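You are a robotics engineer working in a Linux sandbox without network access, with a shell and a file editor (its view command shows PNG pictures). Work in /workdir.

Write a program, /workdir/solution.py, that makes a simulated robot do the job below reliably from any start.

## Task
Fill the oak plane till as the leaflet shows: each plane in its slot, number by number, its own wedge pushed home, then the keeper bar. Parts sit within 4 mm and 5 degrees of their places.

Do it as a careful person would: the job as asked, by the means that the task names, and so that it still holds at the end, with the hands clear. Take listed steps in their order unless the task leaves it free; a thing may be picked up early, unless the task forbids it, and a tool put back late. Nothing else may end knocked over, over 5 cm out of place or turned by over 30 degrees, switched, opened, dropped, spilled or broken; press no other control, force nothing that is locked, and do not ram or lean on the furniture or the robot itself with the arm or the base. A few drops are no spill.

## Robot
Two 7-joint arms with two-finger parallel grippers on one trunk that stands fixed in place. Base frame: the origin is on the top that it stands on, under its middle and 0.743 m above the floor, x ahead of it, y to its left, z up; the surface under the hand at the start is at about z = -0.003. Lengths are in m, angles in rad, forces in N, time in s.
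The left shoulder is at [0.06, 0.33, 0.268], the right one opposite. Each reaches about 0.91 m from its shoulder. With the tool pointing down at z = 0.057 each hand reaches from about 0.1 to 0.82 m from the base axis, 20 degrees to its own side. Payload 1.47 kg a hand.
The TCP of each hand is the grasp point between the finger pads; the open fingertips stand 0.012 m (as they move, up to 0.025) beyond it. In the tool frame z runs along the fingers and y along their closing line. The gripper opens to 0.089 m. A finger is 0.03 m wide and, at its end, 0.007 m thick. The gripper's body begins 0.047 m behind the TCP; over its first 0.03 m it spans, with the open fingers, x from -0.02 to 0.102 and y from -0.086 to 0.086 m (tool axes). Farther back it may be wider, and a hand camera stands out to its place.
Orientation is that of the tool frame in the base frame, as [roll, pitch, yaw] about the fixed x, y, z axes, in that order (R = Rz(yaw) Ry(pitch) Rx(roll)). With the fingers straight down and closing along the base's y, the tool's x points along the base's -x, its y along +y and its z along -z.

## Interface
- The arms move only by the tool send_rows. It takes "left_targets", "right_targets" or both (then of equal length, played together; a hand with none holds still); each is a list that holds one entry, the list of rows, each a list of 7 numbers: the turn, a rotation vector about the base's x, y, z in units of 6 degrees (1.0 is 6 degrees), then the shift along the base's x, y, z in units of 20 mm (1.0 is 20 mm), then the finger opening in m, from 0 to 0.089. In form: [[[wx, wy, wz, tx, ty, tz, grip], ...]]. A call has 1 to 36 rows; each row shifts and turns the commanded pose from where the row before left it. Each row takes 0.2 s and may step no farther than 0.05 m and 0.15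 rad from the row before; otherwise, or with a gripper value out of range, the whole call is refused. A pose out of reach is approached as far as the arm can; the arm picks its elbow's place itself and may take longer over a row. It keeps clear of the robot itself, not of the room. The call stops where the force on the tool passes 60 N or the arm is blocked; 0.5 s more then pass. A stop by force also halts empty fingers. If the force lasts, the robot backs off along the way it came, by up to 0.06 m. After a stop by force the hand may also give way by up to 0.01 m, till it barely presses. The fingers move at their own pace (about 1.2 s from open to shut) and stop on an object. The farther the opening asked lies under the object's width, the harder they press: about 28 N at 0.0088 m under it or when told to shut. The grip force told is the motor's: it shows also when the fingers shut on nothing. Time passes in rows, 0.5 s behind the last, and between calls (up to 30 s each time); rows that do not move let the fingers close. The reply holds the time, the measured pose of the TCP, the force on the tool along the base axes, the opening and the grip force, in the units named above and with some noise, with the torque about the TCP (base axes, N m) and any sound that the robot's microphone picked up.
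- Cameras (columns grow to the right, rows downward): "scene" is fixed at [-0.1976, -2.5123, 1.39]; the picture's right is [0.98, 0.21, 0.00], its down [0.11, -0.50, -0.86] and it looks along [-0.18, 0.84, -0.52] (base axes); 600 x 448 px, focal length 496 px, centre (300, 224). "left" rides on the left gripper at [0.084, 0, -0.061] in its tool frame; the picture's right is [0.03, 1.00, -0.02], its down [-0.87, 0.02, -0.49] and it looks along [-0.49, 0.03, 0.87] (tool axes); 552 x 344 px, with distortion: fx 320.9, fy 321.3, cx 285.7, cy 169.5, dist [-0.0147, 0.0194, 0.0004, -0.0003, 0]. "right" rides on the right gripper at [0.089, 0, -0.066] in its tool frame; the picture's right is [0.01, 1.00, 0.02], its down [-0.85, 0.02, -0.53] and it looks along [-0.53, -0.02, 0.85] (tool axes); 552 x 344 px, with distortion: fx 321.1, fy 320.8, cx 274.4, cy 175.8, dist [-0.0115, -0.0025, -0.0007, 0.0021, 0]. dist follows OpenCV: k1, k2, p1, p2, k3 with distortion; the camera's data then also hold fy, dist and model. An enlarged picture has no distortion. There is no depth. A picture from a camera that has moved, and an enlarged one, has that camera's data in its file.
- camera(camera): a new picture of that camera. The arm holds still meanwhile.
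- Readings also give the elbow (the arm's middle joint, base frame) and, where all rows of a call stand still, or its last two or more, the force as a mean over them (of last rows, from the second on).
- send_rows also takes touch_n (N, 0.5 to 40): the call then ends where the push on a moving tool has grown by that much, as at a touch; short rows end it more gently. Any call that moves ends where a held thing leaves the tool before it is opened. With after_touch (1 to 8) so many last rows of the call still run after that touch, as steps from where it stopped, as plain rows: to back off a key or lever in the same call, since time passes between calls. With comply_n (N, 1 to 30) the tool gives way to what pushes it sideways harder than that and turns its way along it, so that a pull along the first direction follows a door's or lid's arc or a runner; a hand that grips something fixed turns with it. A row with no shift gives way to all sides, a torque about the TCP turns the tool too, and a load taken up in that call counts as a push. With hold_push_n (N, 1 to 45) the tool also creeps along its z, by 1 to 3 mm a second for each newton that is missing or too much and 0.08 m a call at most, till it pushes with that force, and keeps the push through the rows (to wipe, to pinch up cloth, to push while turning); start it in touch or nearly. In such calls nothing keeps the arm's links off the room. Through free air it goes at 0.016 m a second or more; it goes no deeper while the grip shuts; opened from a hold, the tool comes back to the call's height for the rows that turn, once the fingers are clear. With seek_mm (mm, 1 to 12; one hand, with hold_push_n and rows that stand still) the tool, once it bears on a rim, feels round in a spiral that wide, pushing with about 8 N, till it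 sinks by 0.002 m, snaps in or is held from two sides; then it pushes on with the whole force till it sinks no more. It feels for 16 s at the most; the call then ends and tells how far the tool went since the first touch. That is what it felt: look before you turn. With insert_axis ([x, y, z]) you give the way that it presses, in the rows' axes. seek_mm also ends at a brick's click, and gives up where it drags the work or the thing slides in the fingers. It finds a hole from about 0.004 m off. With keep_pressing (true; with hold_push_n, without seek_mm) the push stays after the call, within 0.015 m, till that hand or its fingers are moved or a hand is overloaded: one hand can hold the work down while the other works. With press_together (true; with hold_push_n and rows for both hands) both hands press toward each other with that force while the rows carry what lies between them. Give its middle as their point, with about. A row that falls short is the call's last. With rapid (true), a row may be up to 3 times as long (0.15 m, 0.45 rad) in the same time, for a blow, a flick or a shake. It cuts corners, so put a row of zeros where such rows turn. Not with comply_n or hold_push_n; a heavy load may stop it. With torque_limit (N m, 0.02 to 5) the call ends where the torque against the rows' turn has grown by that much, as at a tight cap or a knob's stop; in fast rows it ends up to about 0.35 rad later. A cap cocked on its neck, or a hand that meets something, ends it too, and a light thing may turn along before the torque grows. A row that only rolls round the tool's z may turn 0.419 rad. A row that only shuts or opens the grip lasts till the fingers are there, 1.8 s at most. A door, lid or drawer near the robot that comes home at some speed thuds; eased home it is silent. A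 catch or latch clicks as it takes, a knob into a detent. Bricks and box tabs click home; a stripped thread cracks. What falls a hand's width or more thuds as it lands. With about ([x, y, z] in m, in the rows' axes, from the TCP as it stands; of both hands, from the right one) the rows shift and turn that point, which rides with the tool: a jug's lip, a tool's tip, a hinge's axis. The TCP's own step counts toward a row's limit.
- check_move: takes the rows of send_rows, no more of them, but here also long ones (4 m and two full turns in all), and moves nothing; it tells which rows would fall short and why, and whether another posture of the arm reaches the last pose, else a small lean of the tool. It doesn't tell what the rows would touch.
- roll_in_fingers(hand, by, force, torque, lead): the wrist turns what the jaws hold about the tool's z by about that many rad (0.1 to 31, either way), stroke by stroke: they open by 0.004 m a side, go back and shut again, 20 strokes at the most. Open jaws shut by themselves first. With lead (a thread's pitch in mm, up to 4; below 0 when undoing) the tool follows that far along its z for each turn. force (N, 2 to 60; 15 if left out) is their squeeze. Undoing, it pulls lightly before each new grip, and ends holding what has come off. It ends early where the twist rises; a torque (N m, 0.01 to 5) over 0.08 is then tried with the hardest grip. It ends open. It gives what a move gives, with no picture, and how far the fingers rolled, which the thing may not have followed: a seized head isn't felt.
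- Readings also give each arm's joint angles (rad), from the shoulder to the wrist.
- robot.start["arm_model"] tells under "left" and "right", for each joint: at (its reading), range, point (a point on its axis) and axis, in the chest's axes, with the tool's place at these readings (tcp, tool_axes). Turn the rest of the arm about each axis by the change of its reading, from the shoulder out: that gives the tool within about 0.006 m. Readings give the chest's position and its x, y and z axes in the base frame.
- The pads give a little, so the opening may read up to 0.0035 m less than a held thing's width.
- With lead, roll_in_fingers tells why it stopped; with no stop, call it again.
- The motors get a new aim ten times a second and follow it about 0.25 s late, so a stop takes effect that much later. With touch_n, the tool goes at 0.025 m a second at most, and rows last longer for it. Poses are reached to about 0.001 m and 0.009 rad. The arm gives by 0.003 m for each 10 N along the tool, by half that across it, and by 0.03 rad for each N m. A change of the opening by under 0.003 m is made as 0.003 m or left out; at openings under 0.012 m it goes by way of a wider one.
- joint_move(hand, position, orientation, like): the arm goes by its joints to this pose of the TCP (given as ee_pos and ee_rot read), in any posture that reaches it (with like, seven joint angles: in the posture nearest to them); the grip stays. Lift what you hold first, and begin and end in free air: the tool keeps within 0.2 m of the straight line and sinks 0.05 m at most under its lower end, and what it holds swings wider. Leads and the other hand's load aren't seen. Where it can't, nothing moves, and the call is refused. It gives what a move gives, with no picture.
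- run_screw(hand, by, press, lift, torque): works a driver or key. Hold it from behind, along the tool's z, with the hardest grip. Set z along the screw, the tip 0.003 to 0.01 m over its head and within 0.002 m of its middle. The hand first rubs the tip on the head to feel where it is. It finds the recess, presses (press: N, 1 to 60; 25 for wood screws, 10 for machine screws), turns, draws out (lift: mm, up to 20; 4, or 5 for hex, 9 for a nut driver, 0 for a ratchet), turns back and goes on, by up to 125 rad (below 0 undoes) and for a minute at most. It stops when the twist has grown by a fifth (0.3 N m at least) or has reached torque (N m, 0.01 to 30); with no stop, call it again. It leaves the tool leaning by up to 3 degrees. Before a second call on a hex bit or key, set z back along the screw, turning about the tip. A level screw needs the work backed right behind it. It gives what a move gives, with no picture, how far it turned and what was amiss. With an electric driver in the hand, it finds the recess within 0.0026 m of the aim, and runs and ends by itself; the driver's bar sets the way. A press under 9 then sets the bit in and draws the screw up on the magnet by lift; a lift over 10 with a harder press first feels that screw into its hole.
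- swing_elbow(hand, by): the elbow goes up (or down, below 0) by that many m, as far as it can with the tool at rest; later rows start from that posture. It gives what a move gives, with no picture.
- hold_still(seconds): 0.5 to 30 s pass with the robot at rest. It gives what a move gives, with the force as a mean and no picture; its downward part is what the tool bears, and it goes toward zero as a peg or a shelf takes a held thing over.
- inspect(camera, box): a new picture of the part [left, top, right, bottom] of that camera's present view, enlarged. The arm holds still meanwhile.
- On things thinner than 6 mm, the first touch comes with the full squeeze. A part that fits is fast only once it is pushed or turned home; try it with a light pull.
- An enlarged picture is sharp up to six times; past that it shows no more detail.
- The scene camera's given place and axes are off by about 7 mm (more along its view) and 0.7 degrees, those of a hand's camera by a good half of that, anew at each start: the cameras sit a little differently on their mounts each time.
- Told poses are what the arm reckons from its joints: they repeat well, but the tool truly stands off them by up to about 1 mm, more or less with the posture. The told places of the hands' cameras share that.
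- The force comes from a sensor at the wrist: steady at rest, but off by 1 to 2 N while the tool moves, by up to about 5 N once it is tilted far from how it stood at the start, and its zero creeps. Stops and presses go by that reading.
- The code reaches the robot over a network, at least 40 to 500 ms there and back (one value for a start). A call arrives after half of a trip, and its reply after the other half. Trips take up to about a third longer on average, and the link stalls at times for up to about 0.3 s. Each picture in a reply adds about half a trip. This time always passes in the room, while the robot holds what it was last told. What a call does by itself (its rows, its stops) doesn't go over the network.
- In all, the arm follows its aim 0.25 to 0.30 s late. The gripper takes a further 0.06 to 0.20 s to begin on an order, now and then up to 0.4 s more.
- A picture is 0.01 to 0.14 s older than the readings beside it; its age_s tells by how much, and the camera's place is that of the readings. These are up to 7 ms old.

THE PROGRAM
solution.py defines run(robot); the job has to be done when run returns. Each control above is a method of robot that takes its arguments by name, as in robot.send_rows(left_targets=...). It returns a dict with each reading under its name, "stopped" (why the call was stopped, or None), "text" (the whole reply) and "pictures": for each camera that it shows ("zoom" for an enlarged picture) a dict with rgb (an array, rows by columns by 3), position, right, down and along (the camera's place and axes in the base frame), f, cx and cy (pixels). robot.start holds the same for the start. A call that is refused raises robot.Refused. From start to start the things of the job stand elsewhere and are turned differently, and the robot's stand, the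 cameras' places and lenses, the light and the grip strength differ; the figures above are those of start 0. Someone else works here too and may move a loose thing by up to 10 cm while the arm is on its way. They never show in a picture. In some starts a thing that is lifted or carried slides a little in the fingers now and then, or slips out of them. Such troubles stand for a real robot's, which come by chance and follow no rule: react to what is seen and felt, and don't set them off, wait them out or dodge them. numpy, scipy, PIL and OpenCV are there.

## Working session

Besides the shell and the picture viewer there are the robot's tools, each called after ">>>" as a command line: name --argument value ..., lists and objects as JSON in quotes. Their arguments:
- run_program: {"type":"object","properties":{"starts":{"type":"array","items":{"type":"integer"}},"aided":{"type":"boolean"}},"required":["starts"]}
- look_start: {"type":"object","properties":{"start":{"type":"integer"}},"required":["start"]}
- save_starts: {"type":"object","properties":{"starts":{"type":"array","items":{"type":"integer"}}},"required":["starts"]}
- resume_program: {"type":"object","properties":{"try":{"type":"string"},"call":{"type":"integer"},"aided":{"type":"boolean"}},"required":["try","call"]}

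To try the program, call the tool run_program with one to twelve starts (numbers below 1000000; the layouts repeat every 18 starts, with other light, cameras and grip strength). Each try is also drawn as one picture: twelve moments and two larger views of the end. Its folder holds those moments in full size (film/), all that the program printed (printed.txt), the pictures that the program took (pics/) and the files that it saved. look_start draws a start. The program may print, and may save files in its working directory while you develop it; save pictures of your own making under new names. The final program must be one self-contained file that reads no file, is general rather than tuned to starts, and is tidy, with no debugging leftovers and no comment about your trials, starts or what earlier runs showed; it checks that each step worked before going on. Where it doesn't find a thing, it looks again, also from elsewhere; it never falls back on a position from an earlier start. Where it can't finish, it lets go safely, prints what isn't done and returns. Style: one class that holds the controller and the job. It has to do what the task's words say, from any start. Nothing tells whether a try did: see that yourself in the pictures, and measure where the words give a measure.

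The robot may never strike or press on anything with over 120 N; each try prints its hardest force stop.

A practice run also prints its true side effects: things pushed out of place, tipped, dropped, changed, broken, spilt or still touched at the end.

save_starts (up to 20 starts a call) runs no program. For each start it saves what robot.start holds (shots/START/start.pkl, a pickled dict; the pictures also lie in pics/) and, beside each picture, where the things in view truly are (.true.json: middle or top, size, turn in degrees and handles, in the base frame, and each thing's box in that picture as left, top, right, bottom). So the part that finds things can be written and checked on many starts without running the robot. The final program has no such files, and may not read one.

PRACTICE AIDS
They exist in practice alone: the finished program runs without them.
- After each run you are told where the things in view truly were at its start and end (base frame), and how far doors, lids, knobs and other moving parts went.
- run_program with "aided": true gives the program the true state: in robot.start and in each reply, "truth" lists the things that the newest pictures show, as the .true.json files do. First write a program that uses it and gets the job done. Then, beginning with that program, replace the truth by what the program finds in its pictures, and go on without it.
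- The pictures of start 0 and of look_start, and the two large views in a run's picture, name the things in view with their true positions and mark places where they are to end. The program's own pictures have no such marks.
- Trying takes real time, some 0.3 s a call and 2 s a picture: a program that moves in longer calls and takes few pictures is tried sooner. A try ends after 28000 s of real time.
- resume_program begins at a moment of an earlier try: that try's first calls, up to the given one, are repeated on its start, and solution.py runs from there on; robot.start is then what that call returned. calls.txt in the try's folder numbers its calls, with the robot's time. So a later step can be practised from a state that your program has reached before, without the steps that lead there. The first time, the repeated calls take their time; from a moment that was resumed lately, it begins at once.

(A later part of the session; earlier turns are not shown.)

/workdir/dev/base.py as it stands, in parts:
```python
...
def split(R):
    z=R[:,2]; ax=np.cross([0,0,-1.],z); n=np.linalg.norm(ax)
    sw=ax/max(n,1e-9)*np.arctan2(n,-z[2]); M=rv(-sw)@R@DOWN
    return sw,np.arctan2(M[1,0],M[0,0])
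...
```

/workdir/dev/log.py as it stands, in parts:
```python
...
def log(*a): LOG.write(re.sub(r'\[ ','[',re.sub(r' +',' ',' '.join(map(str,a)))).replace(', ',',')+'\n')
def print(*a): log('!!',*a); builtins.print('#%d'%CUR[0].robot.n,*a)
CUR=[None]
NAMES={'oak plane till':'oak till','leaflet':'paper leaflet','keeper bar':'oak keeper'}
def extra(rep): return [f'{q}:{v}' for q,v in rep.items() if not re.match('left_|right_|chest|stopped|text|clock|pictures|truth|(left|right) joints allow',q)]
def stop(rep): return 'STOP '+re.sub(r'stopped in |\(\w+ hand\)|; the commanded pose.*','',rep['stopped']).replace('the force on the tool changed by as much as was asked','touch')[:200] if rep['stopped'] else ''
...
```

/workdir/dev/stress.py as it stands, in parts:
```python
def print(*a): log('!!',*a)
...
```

```bash
cd /workdir && cat > dev/gstat.py <<'E'
import glob,re,sys,numpy as np
R=[]
for p in sorted(sum((glob.glob('/workdir/runs/%s*/log.txt'%a) for a in sys.argv[1:]),[])):
    L=open(p).read().split('\n'); name=''
    for i,l in enumerate(L):
        if l.startswith('=='): name=' '.join(l.split()[1:3])
        if 'fallen' in l: fal=re.search(r'\[(.*?)\]',l); fal=fal and [round(float(x)) for x in fal[1].split()[2:5]]
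        m=re.search(r'grip (\w+) (\(.*\)) open (\d+)',l)
        if m: g=m
        if 'set_fingers<close_on' in l and 'wedge' in name and re.search('close_on<(take|pick).*touch_n',' '.join(x for x in L[i-3:i] if x.startswith('#'))[-400:]) and 'set_fingers<close_on' not in ''.join(L[i-2:i]):
            w=eval(g[2])
            if not w[4]: continue
            nxt=[x for x in L[i+1:i+14] if x.startswith(('#','!!','DROP'))][:4]; bad=[x for x in nxt if x.startswith('!!')]
            R.append((abs(w[4]) if abs(w[4]) in(90,180) else 50,w[0],w[1],'%s %s %s %s F%s g%s %s %s'%(p.split('/')[3].replace('start',''),l.split()[0],name[:3],w,re.search(r'F (\[.*?\])',l)[1],re.search(r' g (\S+)',l)[1],fal,bad[0][16:50] if bad else 'ok')))
for r in sorted(R): print(r[3])
E
python3 dev/gstat.py 038 039 04
```

```text
043_35 #500 red (2, -30, 13, 3, 62) F[-0.4,-2.2,7.2] g24.4 [11, -62, 0] red wedge slipped out of the right
043_35 #522 red (2, -30, 13, 3, 64) F[0.3,0.1,2.3] g23.9 [10, -64, 1] red wedge slipped out of the left 
042_6 #390 ora (2, -15, 9, 3, -115) F[0.7,1.4,7.7] g12.8 [10, 115, 5] ok
043_35 #440 red (2, -15, 13, 3, 60) F[0.4,3.9,12.9] g0.0 [11, -60, 0] fingers didn't get round the red w
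043_35 #271 cre (2, 0, 9, 0, 76) F[0.0,-0.4,1.1] g23.5 [-4, -76, -2] ok
043_35 #420 red (12, -15, 13, 0, 60) F[0.5,0.0,2.7] g22.9 [11, -60, 0] red wedge slipped out of the right
043_35 #459 red (12, -15, 13, 3, 65) F[-2.3,0.9,22.5] g12.0 [10, -65, 1] red wedge slipped out of the right
043_35 #481 red (12, -15, 13, 3, 59) F[0.8,-0.5,9.9] g0.0 [10, -59, 1] fingers didn't get round the red w
042_17 #503 cre (2, -15, 13, 0, 90) F[0.0,0.3,0.0] g24.5 [-3, -90, 0] ok
038_4 #343 bla (55, -30, 13, 0, -90) F[0.6,0.0,0.3] g11.5 [10, 64, 0] ok
042_6 #315 bla (55, -30, 13, 3, 90) F[0.4,0.2,0.1] g10.8 [13, -90, 0] ok
038_7 #425 bla (55, -15, 13, 0, 90) F[-0.4,0.4,-0.3] g12.0 [9, -86, -15] ok
043_35 #294 cre (55, -15, 13, 0, 90) F[1.6,1.2,3.9] g12.8 [-2, -90, 0] cream wedge slipped out of the lef
043_35 #542 red (55, -15, 13, 3, 90) F[-0.1,0.0,1.1] g15.5 [13, -90, 0] ok
038_0 #509 cre (55, 0, 13, 0, -90) F[0.1,0.0,0.3] g14.4 [2, 90, 0] ok
038_0 #593 red (55, 0, 13, 0, 90) F[0.7,-0.1,1.7] g14.4 [16, -90, 0] ok
038_0 #686 bro (55, 0, 13, 0, 90) F[0.3,-0.3,0.2] g14.9 [17, -90, 0] ok
038_1 #466 cre (55, 0, 13, 0, 90) F[-0.8,0.5,0.2] g14.5 [11, -90, 0] ok
038_11 #425 ora (55, 0, 8, 0, -90) F[0.1,0.4,0.0] g18.5 [13, 63, 0] fingers didn't get round the orang
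038_11 #518 ora (55, 0, 13, 0, -90) F[-0.4,-0.1,3.1] g18.5 [12, 68, -1] fingers didn't get round the orang
038_11 #791 bro (55, 0, 13, 0, 90) F[0.2,0.0,0.7] g15.5 [3, -90, 0] ok
038_3 #716 bro (55, 0, 13, 0, 90) F[0.3,-1.0,0.5] g15.6 [18, -90, -1] ok
038_4 #381 bla (55, 0, 13, 0, -90) F[-0.2,-0.2,0.8] g14.4 [10, 64, 0] ok
038_4 #527 cre (55, 0, 13, 0, 90) F[0.8,0.1,-0.7] g14.4 [12, -90, 0] ok
038_4 #612 red (55, 0, 13, 0, -90) F[1.0,0.2,-0.8] g14.4 [-1, 90, 0] ok
038_7 #495 ora (55, 0, 13, 0, 90) F[-0.1,0.1,-0.5] g14.5 [-5, -90, 0] ok
042_10 #330 bla (55, 0, 13, 0, -90) F[0.9,-0.4,-0.7] g13.9 [16, 90, 0] ok
042_10 #408 ora (55, 0, 13, 3, -90) F[0.3,0.0,-0.7] g13.9 [16, 92, 4] ok
042_10 #626 bro (55, 0, 13, 0, -90) F[0.0,0.5,-0.6] g13.9 [18, 90, 0] ok
042_13 #503 cre (55, 0, 13, 0, -90) F[0.1,-0.5,-0.2] g16.1 [-1, 90, 0] fingers didn't get round the cream
042_17 #520 cre (55, 0, 13, 0, 90) F[-0.4,0.4,-0.2] g15.6 [-3, -90, 0] ok
042_6 #415 ora (55, 0, 13, 0, -90) F[0.5,0.5,0.3] g14.4 [0, 90, 0] ok
042_6 #490 cre (55, 0, 13, 3, -90) F[0.4,0.6,0.3] g14.0 [14, 90, 0] ok
042_13 #521 cre (55, 30, 13, 0, -90) F[0.5,0.2,0.2] g15.1 [-1, 90, 0] ok
042_2 #655 bro (70, -30, 13, 0, 90) F[-0.8,-0.4,0.1] g10.4 [31, -117, -20] ok
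038_7 #763 bro (70, -15, 13, 0, -90) F[0.1,0.0,-0.7] g12.5 [11, 90, 0] ok
042_10 #543 red (70, -15, 13, 0, 90) F[0.3,0.8,-0.9] g12.0 [18, -90, 0] ok
042_13 #430 ora (70, -15, 13, 0, -90) F[0.6,-1.1,-0.2] g13.2 [12, 85, 0] ok
042_17 #611 red (70, -15, 13, 3, -90) F[1.9,-1.0,0.3] g12.2 [13, 90, 0] ok
042_17 #684 bro (70, -15, 13, 3, -90) F[-0.1,0.4,-0.2] g12.9 [13, 90, 0] ok
042_6 #297 bla (70, -15, 13, 0, 90) F[-1.0,1.5,4.7] g8.5 [13, -90, 0] black wedge slipped out of the rig
043_35 #315 cre (70, -15, 13, 0, 90) F[-4.7,-0.3,8.6] g0.0 [-2, -90, 0] fingers didn't get round the cream
038_3 #390 bla (70, 0, 13, 0, 90) F[0.5,-0.4,0.2] g12.7 [18, -90, 0] ok
038_3 #537 cre (70, 0, 13, 0, 90) F[0.3,-0.5,0.0] g12.7 [4, -90, 0] ok
038_3 #626 red (70, 0, 13, 0, -90) F[0.3,-1.1,0.0] g12.7 [18, 90, -2] ok
043_23 #180 bla (70, 0, 13, 0, 90) F[-0.1,0.3,-0.4] g13.2 [3, -90, 0] ok
043_30 #338 cre (2, -15, 9, 3, 180) F[0.1,0.7,-0.2] g14.0 [0, -178, 0] fingers didn't get round the cream
043_30 #396 cre (2, -15, 9, 0, 180) F[-0.1,-0.2,-0.7] g14.0 [0, -177, 0] fingers didn't get round the cream
042_2 #485 cre (2, 0, 13, 3, 180) F[-0.5,-0.2,-0.2] g10.4 [2, -177, 10] ok
043_30 #368 cre (2, 0, 9, 3, 180) F[-0.5,0.4,0.1] g14.0 [0, -178, 0] fingers didn't get round the cream
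043_35 #334 cre (2, 15, 13, 0, 180) F[-0.2,-0.1,0.7] g11.5 [-6, 176, 10] ok
042_2 #466 cre (12, -15, 13, 0, 180) F[-0.6,-0.8,5.5] g12.4 [5, -180, 1] fingers didn't get round the cream
```

```bash
cd /workdir && ls && ls src dev && wc -l src/*
```

```text
data
dev
lay.py
pics
runs
shots
solution.py
src
start0
summ.py
dev:
ba.py
base.py
build.py
cal0.pkl
cal18.pkl
e1.py
e30.py
e31.py
e32.py
e33.py
e34.py
e35.py
e36.py
e40.py
e41.py
e42.py
e43.py
e44.py
e50.py
e51.py
e52.py
e53.py
ed.py
edge.py
gstat.py
lg.py
lg.sh
log.py
meas.py
mont.py
noise.py
off.py
phys.py
pstat.py
raw.py
raw2.py
resume.py
resume.txt
see.py
selfcol.py
src_016
src_038
src_042
stats.py
stress.py
t1.py
t10.py
t11.py
t12.py
t13.py
t14.py
t15.py
t16.py
t17.py
t18.py
t19.py
t2.py
t20.py
t21.py
t22.py
t23.py
t24.py
t25.py
t26.py
t27.py
t28.py
t29.py
t3.py
t30.py
t31.py
t32.py
t33.py
t34.py
t35.py
t36.py
t37.py
t38.py
t39.py
t4.py
t40.py
t41.py
t5.py
t6.py
t7.py
t8.py
t9.py
tillfit.pkl
top.py
tr.py
walls.pkl
wstat.py
x1.py

src:
a_geometry.py
b_pictures.py
c_arms.py
d_seeing.py
e_finding.py
f_job.py
   405 src/a_geometry.py
   258 src/b_pictures.py
   308 src/c_arms.py
   200 src/d_seeing.py
   248 src/e_finding.py
   688 src/f_job.py
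  2107 total
```

```bash
cd /workdir && cat src/f_job.py
```

```text
    # ------------------------------------------------------------ where parts belong and how to hold them

    def places(self, part):
        """The poses in which a part is where the leaflet shows it."""
        if part.kind == "plane":
            return [self.till.pose @ frame(self.unit * np.array([SLOT_X, SLOT_Y[part.index], SLOT_FLOOR]))]
        if part.kind == "keeper":
            seat = self.unit * np.array([PIN[0], 0, POST_TOP])
            return [self.till.pose @ level(seat, yaw * DEG) for yaw in (90, -90)]
        mouth = frame(self.unit * np.array([BED_MOUTH, 0, PLANE_HEIGHT]), turn([0, BED_ANGLE, 0]))
        return [self.planes[part.index].pose @ mouth @ frame([self.unit * (HOME_DEPTH - WEDGE_REACH), 0, 0])]

    def place_like(self, part, pose):
        return min(self.places(part), key=lambda place: abs(place - pose).sum())

    def way_in(self, part):
        """The shift that takes a part from just outside its place into it."""
        if part.kind == "wedge":
            return self.places(part)[0][:3, 0] * (HOME_DEPTH + 5) * self.unit
        return -UP * 30 * self.unit

    def short_of(self, part):
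        """How far a part still is from its place, along its way in."""
        way = self.way_in(part)
        return (apply(self.places(part)[0], part.shape.middle) - self.middle_of(part)) @ way / norm(way)

    def is_in(self, part, short=2.5 * MM):
        """Whether a part is in its place, or on its way in by no more than short."""
        way, middle, pose = self.way_in(part), frame(part.shape.middle), self.pose_of(part)
        pushed = moved(pose, way / norm(way) * np.clip(self.short_of(part), -3 * MM, short))
        play = (3, 3.5) if self.short_of(part) < 2.5 * MM else (7, 6)
        return self.short_of(part) < short and close(pushed @ middle, self.place_like(part, pose) @ middle, *play)

    def grips(self, part):
        """Ways to hold a part, best first: the tool's pose in its frame, and how little each is liked.

        The roll tells from which side the tool comes. Only a final grip can put the part in; a loose
        one takes a leaning part by its edges, only to set it down.
        """
        grips, slant = [], round(np.arctan2(part.pose[2, 1], part.pose[2, 2]) / DEG)
        for roll, loose in [(roll, False) for roll in FALLEN.rolls] + [(-slant, True)] * (abs(slant) > 10):
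            side = frame(rotation=turn([roll * DEG, 0, 0]))
            points = part.shape.points @ side[:3, :3]
            by = part.kind if part.kind != "wedge" or not roll else "head" if loose or roll == 180 else "blade"
            alongs, depths, leans = GRIPS[by]
            for along, lean, depth, yaw in itertools.product(alongs, leans, depths, (0, np.pi)):
                across = points[abs(points[:, 0] - along * self.unit) < 16 * MM, 1]
                width = across.max() - across.min()
                lowest = max(points[:, 2].max() - depth * self.unit, points[:, 2].min() + 2.5 * MM)
                tip, sine, cosine = fingertip(width), np.sin(lean * DEG), np.cos(lean * DEG)
                position = [along * self.unit - (tip - 12 * MM) * sine, across.min() + width / 2,
                            lowest + (tip - 3 * MM) * cosine + (13 * abs(sine) + 3) * MM]
                pose = side @ frame(position, turn([0, -lean * DEG, 0]) @ pointing(yaw))
                final = not roll and (part.kind != "wedge" or (along < 10 and lean > 0 and yaw > 0))
                grips.append(Record(pose=pose, entry=pose, width=width, opening=min(width + 14 * MM, WIDE_OPEN), along=along, depth=depth * self.unit, roll=roll, what=(along, lean, depth, round(yaw), roll),
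                                    final=final, loose=loose, cost=alongs[along] + depths[depth] + 3 * loose))
        return sorted(grips, key=lambda grip: grip.cost)

    def lies_raised(self, part):
        return self.outline_of(part)[:, 2].min() > self.top + 4 * MM

    def lies_flat(self, part):
        return np.ptp(self.outline_of(part)[:, 2]) < part.shape.size.min() + 4 * MM

    def entries(self, part, grip):
        """Ways for the fingers to come round a part for a grip, each with how little it is liked.

        Beside something tall they may come askew: the part rights itself as they shut. Where no
        mat was seen they may meet the wedges' rest, and they will if the part lies on that.
        """
        pivot = grip.pose @ frame([0, 0, fingertip(grip.width) - grip.depth / 2])
        shelved = self.lies_raised(part)
        for askew in (0, 4, -4, 8, -8):
            entry = pivot @ frame(rotation=turn(askew * DEG * pivot[0, :3])) @ inverse(pivot) @ grip.pose
            grasp, span = part.pose @ entry, grip.width + 4 * MM
            if grasp[2, 2] < -0.6 and abs(grasp[2, 1]) < 0.75:
                spheres = carried(grasp[None], self.body("left", span))[0]
                room, low = self.room(spheres, [part]).min(), spheres[:, 2] < self.top + (REST_TOP - 1) * MM
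                risky = room > MM and low.any() and not self.bare(spheres[low])
                if room > MM and not (risky and shelved):
                    cost = max(0, 6 - room / MM) / 2.5 + abs(askew) / 3 + 4 * risky
                    yield Record(pose=entry, opening=min(span + min(1.2 * room, 10 * MM), WIDE_OPEN), cost=cost)
                    if not cost:
                        return

    def free_grips(self, part):
        """The grips for which the fingers have room where the part lies, with their entry and opening."""
        free = []
        for grip in self.grips(part):
            entry = min(self.entries(part, grip), key=lambda entry: entry.cost, default=None)
            if entry and (grip.along > 30 or not part.tight):
                tries = sum(close(grip.pose, plan.grip.pose, *like) for plan in part.tried for like in ((4, 5), (15, 25)))
                grip.entry, grip.opening, grip.cost = entry.pose, entry.opening, grip.cost + entry.cost + tries
                free.append(grip)
        return free

    def partners(self, part, grip):
        """The grips, a quarter turn nearer to upright, with which the other hand can take a part over."""
        first = carried(grip.pose[None], self.body("right", min(grip.width + 8 * MM, WIDE_OPEN)))[0]
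        for other in sorted(self.grips(part), key=lambda other: not other.final):
            if abs(other.roll) == abs(grip.roll) - 90 and not other.loose:
                second = carried(other.pose[None], self.body("right", other.opening))[0]
                if (norm(first[:, None, :3] - second[:, :3]) - first[:, None, 3] - second[:, 3]).min() > 8 * MM:
                    yield other

    def reachable_place(self, hand, part, grip):
        """A place of the part into which this hand can put it with this grip, and the wrist's angle there."""
        body, found = self.body(hand, grip.width + 6 * MM), []
        for place in self.places(part) if grip.final else ():
            inside, outside = (self.stance(hand, pose @ grip.pose, body, [part])
                               for pose in (place, self.hovering(part, place)))
            if inside and outside:
                found.append(Record(place=place, wrist=inside.joints[6]))
        return min(found, key=lambda option: abs(option.wrist), default=None)

    def hovering(self, part, place):
        """Where a part waits before it goes into a place."""
        return moved(place, HOVER * UP - self.way_in(part))

    def way_on(self, hand, joints, part, grip, target=None):
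        """Whether an arm that takes a part can lift it and carry it on: level to its place, else over its own side."""
        loaded = self.body(hand, grip.width, part, inverse(grip.pose))
        lift = self.line(hand, joints, moved(self.chain(hand, joints)[0], LIFT * UP), loaded, [part])
        goal = frame([0.4, 0.8 * self.arms[hand].point[0, 1], self.top + 0.22], pointing(np.pi))
        if target:
            goal = self.hovering(part, target.place) @ grip.pose
        legs = lift and self.route(hand, lift.joints, goal, loaded, part)
        return legs and not (target and any(leg.curve is None for leg in legs))

    def pick_options(self, hand, part, grips, direct):
        """The grips that a hand can reach and go on with, about best first, each with its cost and the way to it.

        The tool should stand upright at the part's place or, if it is to set the part down, where that lies.
        """
        stand = self.places(part)[0] if direct else part.pose
        for cost, grip in sorted(((grip.cost + norm(lean_and_yaw(stand @ grip.pose)[0]) / (10 * DEG), grip)
                                  for grip in grips), key=lambda pair: pair[0]):
            grasp, body = part.pose @ grip.entry, self.body(hand, grip.opening)
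            there = self.stance(hand, grasp, body, [part])
            target = there and direct and self.reachable_place(hand, part, grip)
            if not there or (direct and not target):
                continue
            if grip.roll and not grip.loose and not any(self.partners(part, grip)):
                continue
            with self.supposing(hand, there.joints):
                hold = next(self.holds_on_rest(other_hand(hand), part), None) if part.tight else None
            if part.tight and not hold:
                continue
            legs = self.route(hand, self.joints(hand), moved(grasp, 0.1 * way_out(grasp)), body)
            last = legs and self.line(hand, legs[-1].joints, grasp, body, [part])
            if last and last.room.min() > 0 and self.way_on(hand, last.joints, part, grip, target):
                twist = abs(target.wrist - there.joints[6]) if direct else 0
                yield Record(hand=hand, grip=grip, legs=legs, cost=cost + 0.3 * twist, hold=hold)

    def plan_pick(self, part):
        """A hand, a grip and the way to it, or None; if possible one with which the part can go straight in."""
        near, grips = self.nearest_hand(self.middle_of(part)), self.free_grips(part)
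        dislikes = {hand: (hand != near) + 0.8 * sum(plan.hand == hand for plan in part.tried) for hand in HANDS}
        for direct, hand in sorted(itertools.product((True, False), HANDS), key=lambda way: dislikes[way[1]] - 2 * way[0]):
            suited = [grip for grip in grips if grip.final or not direct]
            if suited:
                self.park(other_hand(hand))
            options = list(itertools.islice(self.pick_options(hand, part, suited, direct), 3))
            if options:
                return min(options, key=lambda option: option.cost)
        return None

    # ------------------------------------------------------------ picking up and letting go

    def shifts(self, part):
        """Free shifts of a part along the top, short ones first; lengthwise only, if it could topple."""
        points = self.outline_of(part)
        least = min(self.room(as_spheres(points), [part]).min(), 0) - 2 * MM
        for distance, quarter in itertools.product((0.04, 0.08, 0.13, 0.2), range(4) if self.lies_flat(part) else (0, 2)):
            for veer in (0, 6, -6):
                way = turn((heading(part.pose) + (90 * quarter + veer) * DEG) * UP)[:, 0]
                path = points + np.linspace(0, distance, 12)[:, None, None] * way
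                front = path[-1][points @ way > (points @ way).max() - 5 * MM]
                if self.room(as_spheres(np.vstack(path)), [part]).min() > least and self.bare(front[::5] + 0.01 * way):
                    yield distance * way
                    break

    def strokes(self, part, way):
        """Where the fingers begin to shift a part, their opening, and whether they bear on it or push from behind.

        Beside something tall the tool leans aside, and the fingertips keep within the part's outline.
        """
        points, middle, across = self.outline_of(part), self.middle_of(part), np.cross(UP, way)
        top = points[points[:, 2] > points[:, 2].max() - 2.5 * MM]
        behind = middle + ((points - middle) @ way).min() * way - 0.01 * way
        if self.lies_flat(part):
            behind[2] -= 0.3 * np.ptp(points[:, 2])
        kinds = [(False, -15)] if self.bare(behind[None]) else []
        if self.lies_flat(part) and not self.lies_raised(part):
            kinds += [(True, 0), (True, 30)]
        for aside, (bears, ahead), yaw in itertools.product((0, 20, -20, 35, -35), kinds, (0, 180, 90, -90)):
            opening = 0 if bears or aside or yaw % 180 else np.clip(0.7 * np.ptp(points @ across) - 0.025, 0, 0.06)
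            rotation = turn(DEG * (ahead * across - aside * way)) @ pointing(np.arctan2(way[1], way[0]) + yaw * DEG)
            tips, side = finger_shape(opening).points @ rotation.T, np.sign(aside) * across
            position = -tips[tips[:, 2] < tips[:, 2].min() + 0.5 * MM].mean(0)
            if bears:
                position += top.mean(0) + 0.25 * np.ptp(top @ way) * way
            else:
                position += behind - ((tips + position) @ way).max() * way
            position += max((points @ side).min() + 2 * MM - ((tips + position) @ side).min(), 0) * side
            yield frame(position, rotation), opening, bears

    def stroke_for(self, hand, part, shift):
        """The first stroke with which a hand can make a shift without touching anything else, or None."""
        self.park(other_hand(hand))
        for start, opening, bears in self.strokes(part, shift / norm(shift)):
            body = self.body(hand, opening)
            ready = self.stance(hand, start, body, [part])
            along = ready and self.line(hand, ready.joints, moved(start, shift), body, [part])
            if not along or along.room.min() < 2 * MM:
                continue
            low = np.vstack(carried(between(start, along.goal, 0.01), body))[:, :3]
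            low = low[(low[:, 2] < self.top + REST_TOP * MM) & (self.distance_to(part, low) > 8 * MM)]
            if (bears or self.bare(low)) and self.route(hand, self.joints(hand), moved(start, 0.03 * UP), body):
                return start, opening, bears
        return None

    def shove(self, part):
        """Pushes or drags a part that the fingers can't get round to where they can."""
        lying = part.pose
        for shift, hand in itertools.product(list(self.shifts(part)), HANDS):
            stroke = self.stroke_for(hand, part, shift)
            with imagining([part], moved(lying, shift)):
                if not stroke or not self.plan_pick(part):
                    continue
            start, opening, bears = stroke
            self.park(other_hand(hand))
            self.set_fingers(hand, opening)
            if self.go(hand, moved(start, 0.03 * UP)):
                touched = self.glide(hand, moved(start, -0.01 * bears * UP), 0.002, touch_n=4)
                if bears and touched:
                    self.glide(hand, moved(self.aims[hand], -14 * GIVE * UP), 0.002)
                if bears == bool(touched):
                    self.glide(hand, moved(self.aims[hand], shift * (1 + 0.01 / norm(shift))), touch_n=12 + 8 * bears)
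< truncated lines 241-400 >
...):
        """Passes a part that lay on its side to the other hand; gives that hand and its grip."""
        part, taker = self.held[giver], other_hand(giver)
        for pose, other in self.meetings(giver, part, grip):
            self.park(taker)
            self.set_fingers(taker, other.opening)
            grasp = pose @ other.pose
            if self.go(giver, pose @ inverse(part.in_hand)) and self.go(taker, moved(grasp, 0.08 * way_out(grasp))):
                self.measure_in_hand(giver, [self.shoot(hand, self.outline_of(part)) for hand in HANDS])
                self.close_on(taker, part, other)
                self.let_go(giver)
                self.park(giver)
                return taker, other
        raise RuntimeError(f"the hands can't meet to turn the {part.name}")

    def free_spots(self, hand, part, margin):
        """Upright poses of a part on bare mat, with a margin around it, those handiest for this arm first."""
        handy = (np.array([0.42, self.arms[hand].point[0, 1]]) + self.middle_of(part)[:2]) / 2
        grid = sorted(itertools.product(np.arange(0.18, 0.66, 0.04), np.arange(-0.6, 0.7, 0.04)),
                      key=lambda spot: norm(spot - handy))
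        around = np.array(list(itertools.product(np.linspace(-0.5, 0.5, 9), (-0.5, 0, 0.5), (0,))))
        around = around * (part.shape.size + 2 * margin)
        yaws = sorted(np.arange(-180, 180, 30) * DEG, key=lambda yaw: abs(wrap(yaw - heading(self.pose_of(part)))))
        for spot, yaw in itertools.product(grid, yaws):
            pose = level([*spot, self.top], yaw)
            points = apply(pose, around)
            if self.room(as_spheres(points + 0.01 * UP), [part]).min() > 0.012 and self.bare(points):
                yield pose @ frame(part.shape.middle * [-1, -1, 0])

    def set_down(self, hand):
        """Puts the held part on the mat, if possible where this hand can take it anew with a good grip."""
        part = self.held[hand]
        self.park(other_hand(hand))
        body, grip = self.body(hand, min(self.gap(hand) + 8 * MM, WIDE_OPEN)), inverse(part.in_hand)
        wanted = [good for good in self.grips(part)
                  if good.final and not good.cost and (self.places(part)[0] @ good.pose)[2, 2] < -0.96]
        roll = np.arctan2(-grip[1, 2], -grip[2, 2]) / DEG
        face, = self.rests(part, Record(rolls=(roll,), pitches=(0,), heights=(0,)))
        for margin, choosy in ((0.04, True), (0.015, True), (0.04, False), (0.015, False)):
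            for upright in self.free_spots(hand, part, margin):
                pose = moved(upright, -self.top * UP) @ frame([0, -face[1, :3] @ part.shape.middle, 0]) @ face
                with imagining([part], upright):
                    suits = (self.stance(hand, pose @ grip, body, [part])
                             and (not choosy or any(self.pick_options(hand, part, wanted, True))))
                if suits and self.go(hand, moved(pose @ grip, 0.045 * UP)):
                    self.glide(hand, moved(pose @ grip, -0.01 * UP), 0.004, touch_n=6)
                    self.let_go(hand)
                    part.pose = pose
                    if 10 < roll % 90 < 80:
                        self.forget(part)
                    return
        raise RuntimeError(f"there is no place to set the {part.name} down")

    def fetch(self, part):
        """Brings a part over its place with a grip that can put it in; gives the hand that holds it."""
        for attempt in range(3):
            if part.pose is None:
                self.find_again(part, attempt)
            plan = self.pick(part)
            hand, grip = plan.hand, plan.grip
            while grip.roll and not grip.loose:
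                hand, grip = self.hand_over(hand, grip)
            target = self.reachable_place(hand, part, grip)
            over = target and self.hovering(part, target.place) @ inverse(part.in_hand)
            if target and any(self.go(hand, moved(over, extra * UP)) for extra in (0, -0.009, 0.013)):
                return hand
            self.set_down(hand)
        raise RuntimeError(f"no grip on the {part.name} leads to its place")

    # ------------------------------------------------------------ putting in

    def watch(self, hand, part):
        """Aims a free hand's camera at a part's place from that hand's side."""
        distance, aside, tilt = VIEWS[part.kind]
        point = apply(self.places(part)[0], part.shape.middle) - self.way_in(part) / 2
        side = np.sign(self.arms[hand].point[0, 1])
        self.aim_camera(hand, point, distance, heading(self.till.pose) / DEG - side * (90 + aside), tilt)

    def shoot_place(self, hand, part):
        points = apply(self.places(part)[0], part.shape.points)
        if self.held[hand] is None:
            points = np.vstack([points, points - self.way_in(part) + HOVER * UP])
        return self.shoot(hand, points, 0.02)

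    def measure_place(self, part, views):
        """Measures the till anew, for a wedge also its plane, and ties the views to what was measured."""
        holder = self.planes[part.index] if part.kind == "wedge" else self.till
        self.measure(self.till, views, (2, 2, 0.2, 0, 0, 0.5))
        if holder is not self.till:
            self.measure(holder, views, (1, 0.4, 0.1, 0, 0, 0.2))
        for view in views:
            self.register(view, holder)

    def sight(self, hand, part):
        """Measures a held part against its place with both cameras, and gives that place."""
        views = [self.shoot_place(side, part) for side in HANDS]
        self.measure_place(part, views)
        self.measure_in_hand(hand, views)
        return self.place_like(part, self.pose_of(part))

    def seat(self, hand, part):
        """Lowers a plane or the keeper into its place; where it catches, tries a little to the side."""
        way = self.way_in(part)
        for along, across in ((0, 0), (0, 0), (2.5, 0), (-2.5, 0), (0, 2), (0, -2)):
            goal = self.sight(hand, part) @ frame([along * MM, across * MM, 0]) @ inverse(part.in_hand)
            self.glide(hand, moved(goal, -way), touch_n=8)
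            self.glide(hand, moved(goal, 0.2 * way), 0.004, touch_n=8)
            if self.short_of(part) > 4 * MM:
                self.sight(hand, part)
            if self.short_of(part) < 4 * MM:
                return
            self.move(hand, moved(goal, -1.3 * way))
        raise RuntimeError(f"the {part.name} won't go into its place")

    def enter(self, hand, wedge):
        """Feels a wedge's tip into the mortise: once in, it slides on or holds against a light pull.

        Gives the tool's pose at which the wedge will be home.
        """
        def line_up(across, off_bed):
            place = self.sight(hand, wedge) @ frame([0, across * MM, 0])
            home = place @ inverse(wedge.in_hand)
            goal = moved(home, off_bed * MM * place[:3, 2] - self.way_in(wedge))
            self.send(hand, [*between(self.aims[hand], goal, 0.012)[1:], goal, goal, goal])
            return home, goal, place[:3, 0]

        mouth = self.outline_of(self.planes[wedge.index])[:, 2].max()
        line_up(0, 4.5)
        for offsets in ((0, 4.5), (1.3, 4.5), (-1.3, 4.5), (0, 7.5), (0, 1.5), (2.6, 4.5), (-2.6, 4.5)):
            home, outside, axis = line_up(*offsets)
            unloaded, inside = self.force(hand), moved(outside, 0.3 * (home - outside)[:3, 3])
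            stopped = self.glide(hand, inside, 0.0015, touch_n=6)
            if stopped and self.outline_of(wedge)[:, 2].min() < mouth - 2 * MM:
                stopped = self.glide(hand, inside, 0.0015, touch_n=14)
            if not stopped:
                with suppress(RuntimeError):
                    self.sight(hand, wedge)
                    if self.is_in(wedge, (HOME_DEPTH - 5) * self.unit):
                        return home
            for back in (moved(self.aims[hand], -0.004 * axis), moved(outside, 0.003 * UP)):
                stuck = self.send(hand, [*between(self.aims[hand], back, 0.004)[1:], back, back, back], touch_n=12)
                if stuck or (self.force(hand) - unloaded) @ axis > 1:
                    return home
        raise RuntimeError(f"the {wedge.name} won't enter its mortise")

    def push(self, hand, wedge, home, limit):
        """Pushes a wedge down its bed in stages, until it stands firm at the tool's pose home or at a limit (N).

        The arm bends aside under the load, which would cant and jam the wedge. Each stage steers it
        back against the bed, with a side force of at most a quarter of the load.
        """
        axis, *sides = self.places(wedge)[0][:3, :3].T
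        command, bend, sliding = self.aims[hand], np.zeros(3), 0.0
        for _ in range(20):
            away = (self.tool(hand) - home)[:3, 3]
            short, load = -away @ axis, max(-self.force(hand) @ axis, 0)
            sliding = load if short > 3 * MM else sliding
            if short < -4 * MM or load > np.clip(sliding + 8, 18, limit):
                break
            least, most = (GIVE * (sides @ self.force(hand) + share * load) for share in (-0.25, 0.25))
            bend += np.clip((0, -MM) - sides @ away, least, most) @ sides
            step = np.clip(min(short - 4 * MM, (limit - load) * 3 * GIVE), 2 * MM, 15 * MM)
            self.aims[hand], command = command, moved(home, ((command - home)[:3, 3] @ axis + step) * axis + bend)
            if self.glide(hand, command, 0.002, touch_n=min(limit + 5 - load, 40)):
                command = moved(self.tool(hand), -self.force(hand) * GIVE)
                break
        self.aims[hand] = command
        self.glide(hand, self.tool(hand), 0.004)

    def press(self, hand, wedge):
        """Presses a tight wedge home with the shut fingers on its head; tells whether the hand got at it."""
        place = self.places(wedge)[0]
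        axis, head = place[:3, 0], np.array([0, 0, HEAD_RADIUS * self.unit])
        self.set_fingers(hand, 0)
        for lean, yaw in itertools.product((10, 0, 20), (np.pi, 0)):
            rotation = place[:3, :3] @ turn([0, -BED_ANGLE - lean * DEG, 0]) @ pointing(yaw)
            touching, home = (frame(apply(pose, head) - rotation[:, 2] * (fingertip(0) + head[2]), rotation)
                              for pose in (wedge.pose, place))
            if self.stance(hand, home, self.body(hand, 0), [wedge]) and self.go(hand, moved(touching, -0.012 * axis)):
                self.glide(hand, moved(touching, 0.004 * axis), 0.002, touch_n=4)
                self.push(hand, wedge, home, 46)
                self.glide(hand, moved(self.aims[hand], 0.015 * (UP - axis)))
                return True
        return False

    def inspect_place(self, hand, part):
        """Takes a part's pose from a picture of its place if it is there or on its way in, else forgets it."""
        view = self.shoot_place(hand, part)
        self.measure_place(part, [view])
        place, way = self.places(part)[0], self.way_in(part)
        shares = np.arange(0, 0.95, 0.07) if part.kind == "wedge" else (0, 0.35, 0.7)
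        spread = (2, 0.3, 0.7, 0, 0.7, 0.2) if part.kind == "wedge" else (1.5, 0.4, 3, 0.3, 2, 0.2)
        found = max((self.fit(part, moved(place, -share * way), [view], spread, place @ frame(part.shape.middle))
                     for share in shares), key=lambda found: found.share)
        if found.share <= SEEN[part.kind]:
            self.forget(part)
        elif part.kind == "plane" and self.faces_back(part, found.pose, [view]):
            part.pose = found.pose @ ABOUT
        else:
            part.pose = found.pose

    def put_in(self, part):
        """Fetches a part and puts it into its place while the other hand watches."""
        hand = self.fetch(part)
        self.watch(other_hand(hand), part)
        if part.kind == "wedge":
            self.push(hand, part, self.enter(hand, part), 36)
        else:
            self.seat(hand, part)
        self.let_go(hand)
        self.inspect_place(other_hand(hand), part)

    def install(self, part, attempt):
        """Brings a part into its place, and sees that it sits there."""
        entered = (HOME_DEPTH if part.kind == "wedge" else 2.5) * self.unit
        if part.pose is None:
            self.find_again(part, attempt)
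        if not self.is_in(part, entered):
            self.put_in(part)
        for hand in HANDS if part.kind == "wedge" else ():
            if part.pose is not None and self.is_in(part, entered) and self.short_of(part) > 1.5 * MM:
                self.park(other_hand(hand))
                if self.press(hand, part):
                    self.watch(hand, part)
                    self.inspect_place(hand, part)
        if part.pose is None or not self.is_in(part):
            self.forget(part)
            raise RuntimeError(f"the {part.name} doesn't sit in its place")
        if part.kind == "plane":
            part.pose = self.places(part)[0]
        part.done = True

    # ------------------------------------------------------------ the job

    def empty_hands(self):
        for hand in HANDS:
            if self.held[hand]:
                self.set_down(hand)
            elif not self.openings[hand]:
                self.let_go(hand)

    def persist(self, step):
        """Tries a step until it works, each time with empty hands."""
        for attempt in range(ATTEMPTS):
            try:
                self.empty_hands()
                if attempt > 2:
                    self.stand_clear(attempt)
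                step(attempt)
                return True
            except (RuntimeError, self.robot.Refused) as trouble:
                print(f"Trouble: {trouble}.")
        return False

    def missing(self):
        return [part for part in self.parts if not part.done]

    def install_next(self, attempt):
        if self.till.near is not None:
            self.find_till_again(attempt)
        for part in self.missing()[:1]:
            self.install(part, attempt)
            if not self.missing():
                self.check_till()

    def stand_clear(self, attempt):
        for hand in HANDS[::(-1) ** attempt]:
            self.park(hand)

    def lower_and_let_go(self):
        """The last resort for a part that finds no place: lowers it until it is borne."""
        for hand in filter(self.held.get, HANDS):
            with suppress(RuntimeError, self.robot.Refused):
                self.glide(hand, moved(self.aims[hand], -CEILING * UP), touch_n=6)
                self.let_go(hand)

    def run(self):
        going = self.persist(self.survey)
        for _ in range(2 * len(self.parts)):
            going = going and self.missing() and self.persist(self.install_next)
        if not self.persist(self.stand_clear):
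            self.lower_and_let_go()
            self.persist(self.stand_clear)
        names = [part.name for part in self.missing()]
        print("Not in place: " + ", ".join(names) + "." if names else "The till is filled.")


def run(robot):
    TillFiller(robot).run()
```

```bash
cd /workdir && sed -n 238,402p src/f_job.py
```

```text
                    self.glide(hand, moved(self.aims[hand], -14 * GIVE * UP), 0.002)
                if bears == bool(touched):
                    self.glide(hand, moved(self.aims[hand], shift * (1 + 0.01 / norm(shift))), touch_n=12 + 8 * bears)
                    part.pose = moved(lying, shift)
                self.glide(hand, moved(self.aims[hand], 0.05 * UP - 0.005 * shift / norm(shift)))
                self.shunned[hand].append(start)
                if part.pose is not lying:
                    return

    def make_room(self, part):
        """Sets a loose neighbour aside if that leaves room for the fingers, and else shifts the part itself."""
        points = self.outline_of(part)
        loose = [other for other in self.missing() if other is not part and other.pose is not None]
        gaps = [self.distance_to(other, points).min() for other in loose]
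        near = [loose[k] for k in np.argsort(gaps)[:2] if gaps[k] < 0.025]
        for group in filter(None, (near[:1], near[1:], near, near[::-1])):
            with imagining(group, None):
                helps = self.plan_pick(part)
            plan = helps and not group[0].misses and self.plan_pick(group[0])
            if plan:
                self.take(group[0], plan)
                return self.set_down(plan.hand)
        return self.shove(part)

    def close_on(self, hand, part, grip):
        """Brings the open fingers round a part from just outside and shuts them; gives the force in free air."""
        grasp = self.pose_of(part) @ grip.entry
        outside = moved(grasp, 0.04 * way_out(grasp))
        play = 3 * MM if part.kind == "wedge" and grip.roll % 180 else MM + 0.01 * grip.width
        least, most = (5 * MM, grip.width + 4 * MM) if grip.loose else (grip.width - play, grip.width + play)
        self.move(hand, outside, rest=3)
        unloaded = self.force(hand)
        if not self.glide(hand, grasp, touch_n=6) or close(self.tool(hand), grasp, 4, 2):
            self.set_fingers(hand, 0)
            if least < self.gap(hand) + 0.2 * MM < most + 1.5 * MM * any(self.held.values()):
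                part.in_hand = inverse(self.tool(hand)) @ grasp @ inverse(grip.pose)
                part.in_hand[1, 3] = inverse(grip.pose)[1, 3]
                self.held, part.misses = {hand: part, other_hand(hand): None}, 0
                return unloaded
            self.set_fingers(hand, grip.opening)
        self.glide(hand, outside)
        if not any(self.held.values()):
            part.misses += 1
            self.forget(part)
        raise RuntimeError(f"the fingers didn't get round the {part.name}")

    def holds_on_rest(self, hand, wedge):
        """Poses of shut fingers just over a ridge of the rest, beside a wedge that the other hand takes.

        Each comes with the legs that lead to a pose farther out along the fingers.
        """
        pose, body = self.pose_of(wedge), self.body(hand, 0)
        around = np.array(list(itertools.product((-0.008, 0.008), (-0.008, 0.008), (0,))))
        for ridge, along in itertools.product((1.5, -1.5, 2.5, -2.5, 3.5, -3.5, 0.5, -0.5), (38, 18, 58)):
            tips = apply(pose, np.array([along * self.scale, ridge * GROOVE_PITCH, REST_TOP - GROOVE_FLOOR + 14]) * MM)
            if any(self.bare(point[None]) for point in tips + around):
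                continue
            for aside, ahead, yaw in itertools.product((15, 0, 25, 35), (0, 20, -20, 35, -35), (0, 180, 90, -90)):
                lean = turn(-np.sign(ridge) * aside * DEG * pose[:3, 0]) @ turn(ahead * DEG * pose[:3, 1])
                rotation = lean @ pointing(heading(pose) + yaw * DEG)
                over = frame(tips - fingertip(0) * rotation[:, 2], rotation)
                if self.stance(hand, moved(over, -0.005 * UP), body):
                    legs = self.route(hand, self.joints(hand), moved(over, -0.07 * rotation[:, 2]), body)
                    if legs:
                        yield over, legs

    def raise_from_rest(self, hand, down, unloaded):
        """Raises a wedge a little and tells whether it came alone; if it bears its rest's weight, lowers it again."""
        self.move(hand, moved(down, 0.02 * UP), rest=4)
        alone = (unloaded - self.force(hand))[2] < 0.8
        if not alone:
            self.glide(hand, down, 0.003)
        return alone

    def draw_out(self, hand, hold, unloaded):
        """Pulls steadily at a tight wedge until it gives, while the other hand's shut fingers hold the rest down."""
        other, (over, legs), out = other_hand(hand), hold, moved(self.aims[hand], 0.014 * UP)
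        self.set_fingers(other, 0)
        if not self.follow(other, legs):
            return
        if not self.glide(other, over, touch_n=6) and self.glide(other, moved(over, -0.02 * UP), 0.002, touch_n=5):
            self.glide(other, moved(self.aims[other], 25 * GIVE * (over[:3, 2] - UP)), 0.002, touch_n=36)
            self.glide(hand, out, 0.002)
            for _ in range(40):
                if (unloaded - self.force(hand))[2] > 1.5:
                    self.note(hand, self.robot.hold_still(seconds=15), out)
            self.glide(other, moved(self.aims[other], 0.015 * (UP - over[:3, 2])), 0.003)
        self.glide(other, legs[-1].goal)
        self.park(other)

    def pick(self, part):
        """Takes a part and gives the plan that it followed; where the fingers keep missing it, makes room."""
        plan = part.misses < 3 and self.plan_pick(part)
        if not plan:
            part.misses = 0
            if not part.tight:
                self.make_room(part)
            self.forget(part)
            raise RuntimeError(f"there was no room to hold the {part.name}")
        self.take(part, plan)
        return plan

    def take(self, part, plan):
        """Measures a part from just above, grips it and lifts it."""
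        hand = plan.hand
        self.set_fingers(hand, plan.grip.opening)
        if not self.follow(hand, plan.legs):
            raise RuntimeError(f"the {hand} arm can't get at the {part.name}")
        view = self.shoot(hand, self.outline_of(part))
        self.measure(part, [view], (3, 3, 0.5, 0, 0, 2))
        if part.kind == "plane" and self.faces_back(part, part.pose, [view]):
            part.pose = part.pose @ ABOUT
            raise RuntimeError(f"the {part.name} lies the other way round")
        part.tried.append(plan)
        unloaded, down = self.close_on(hand, part, plan.grip), self.aims[hand]
        if plan.hold:
            self.draw_out(hand, plan.hold, unloaded)
        stuck = part.kind == "wedge" and not self.raise_from_rest(hand, down, unloaded)
        part.tight = stuck and not plan.grip.roll
        if stuck:
            self.let_go(hand)
            raise RuntimeError(f"the {part.name} sticks in its rest")
        self.move(hand, moved(down, LIFT * UP))

    def let_go(self, hand):
        """Opens the fingers a little and draws them away from a part that is borne otherwise."""
        part = self.held[hand]
        if part:
            part.pose, self.held[hand] = self.pose_of(part), None
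        self.set_fingers(hand, self.gap(hand) + 7 * MM)
        self.glide(hand, moved(self.aims[hand], 0.06 * way_out(self.aims[hand])))

    def can_take(self, taker, part, pose, grip, giving):
        """Whether a hand can take a part at a pose from the other arm at the joint angles giving, and go on with it."""
        giver, grasp, body = other_hand(taker), pose @ grip.pose, self.body(taker, grip.opening)
        with self.supposing(giver, giving):
            legs = (self.stance(taker, grasp, body, [part])
                    and self.route(taker, self.joints(taker), moved(grasp, 0.08 * way_out(grasp)), body))
            last = legs and self.line(taker, legs[-1].joints, grasp, body, [part])
        with self.supposing(giver, self.posture(giver, self.parking(giver)[0])):
            return last and last.joints[5] > 1.5 * LEAST_WRIST_BEND and self.way_on(taker, last.joints, part, grip)

    def meetings(self, giver, part, grip):
        """Poses of a held part in mid air, near and low ones first, each with a grip for the other hand.

        Grips with which that hand can put the part in come first.
        """
        here, taker = self.middle_of(part), other_hand(giver)
        spots = itertools.product((0.3, 0.38, 0.46), np.arange(-0.3, 0.45, 0.1), self.top + np.array([0.12, 0.19, 0.26]))
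        spots = sorted(spots, key=lambda spot: norm(spot - here) + spot[2])
        others = list(itertools.islice(self.partners(part, grip), 40))
        direct = [other for other in others if self.reachable_place(taker, part, other)]
        for some, spot, yaw in itertools.product((direct[:10], others[::3]), spots, (0, 180, 35, -35, 145, -145)):
            for roll in {other.roll for other in some}:
                slant = turn([-(grip.roll / 2 if abs(grip.roll) == 90 else 1.5 * roll) * DEG, 0, 0])
                pose = level(spot, yaw * DEG) @ frame(rotation=slant) @ frame(-part.shape.middle)
                giving = self.stance(giver, pose @ inverse(part.in_hand), self.present_body(giver))
                taking = giving and next((other for other in some if other.roll == roll
                                          and self.can_take(taker, part, pose, other, giving.joints)), None)
                if taking:
                    yield pose, taking

    def hand_over(self, giver, grip):
        """Passes a part that lay on its side to the other hand; gives that hand and its grip."""
        part, taker = self.held[giver], other_hand(giver)
```

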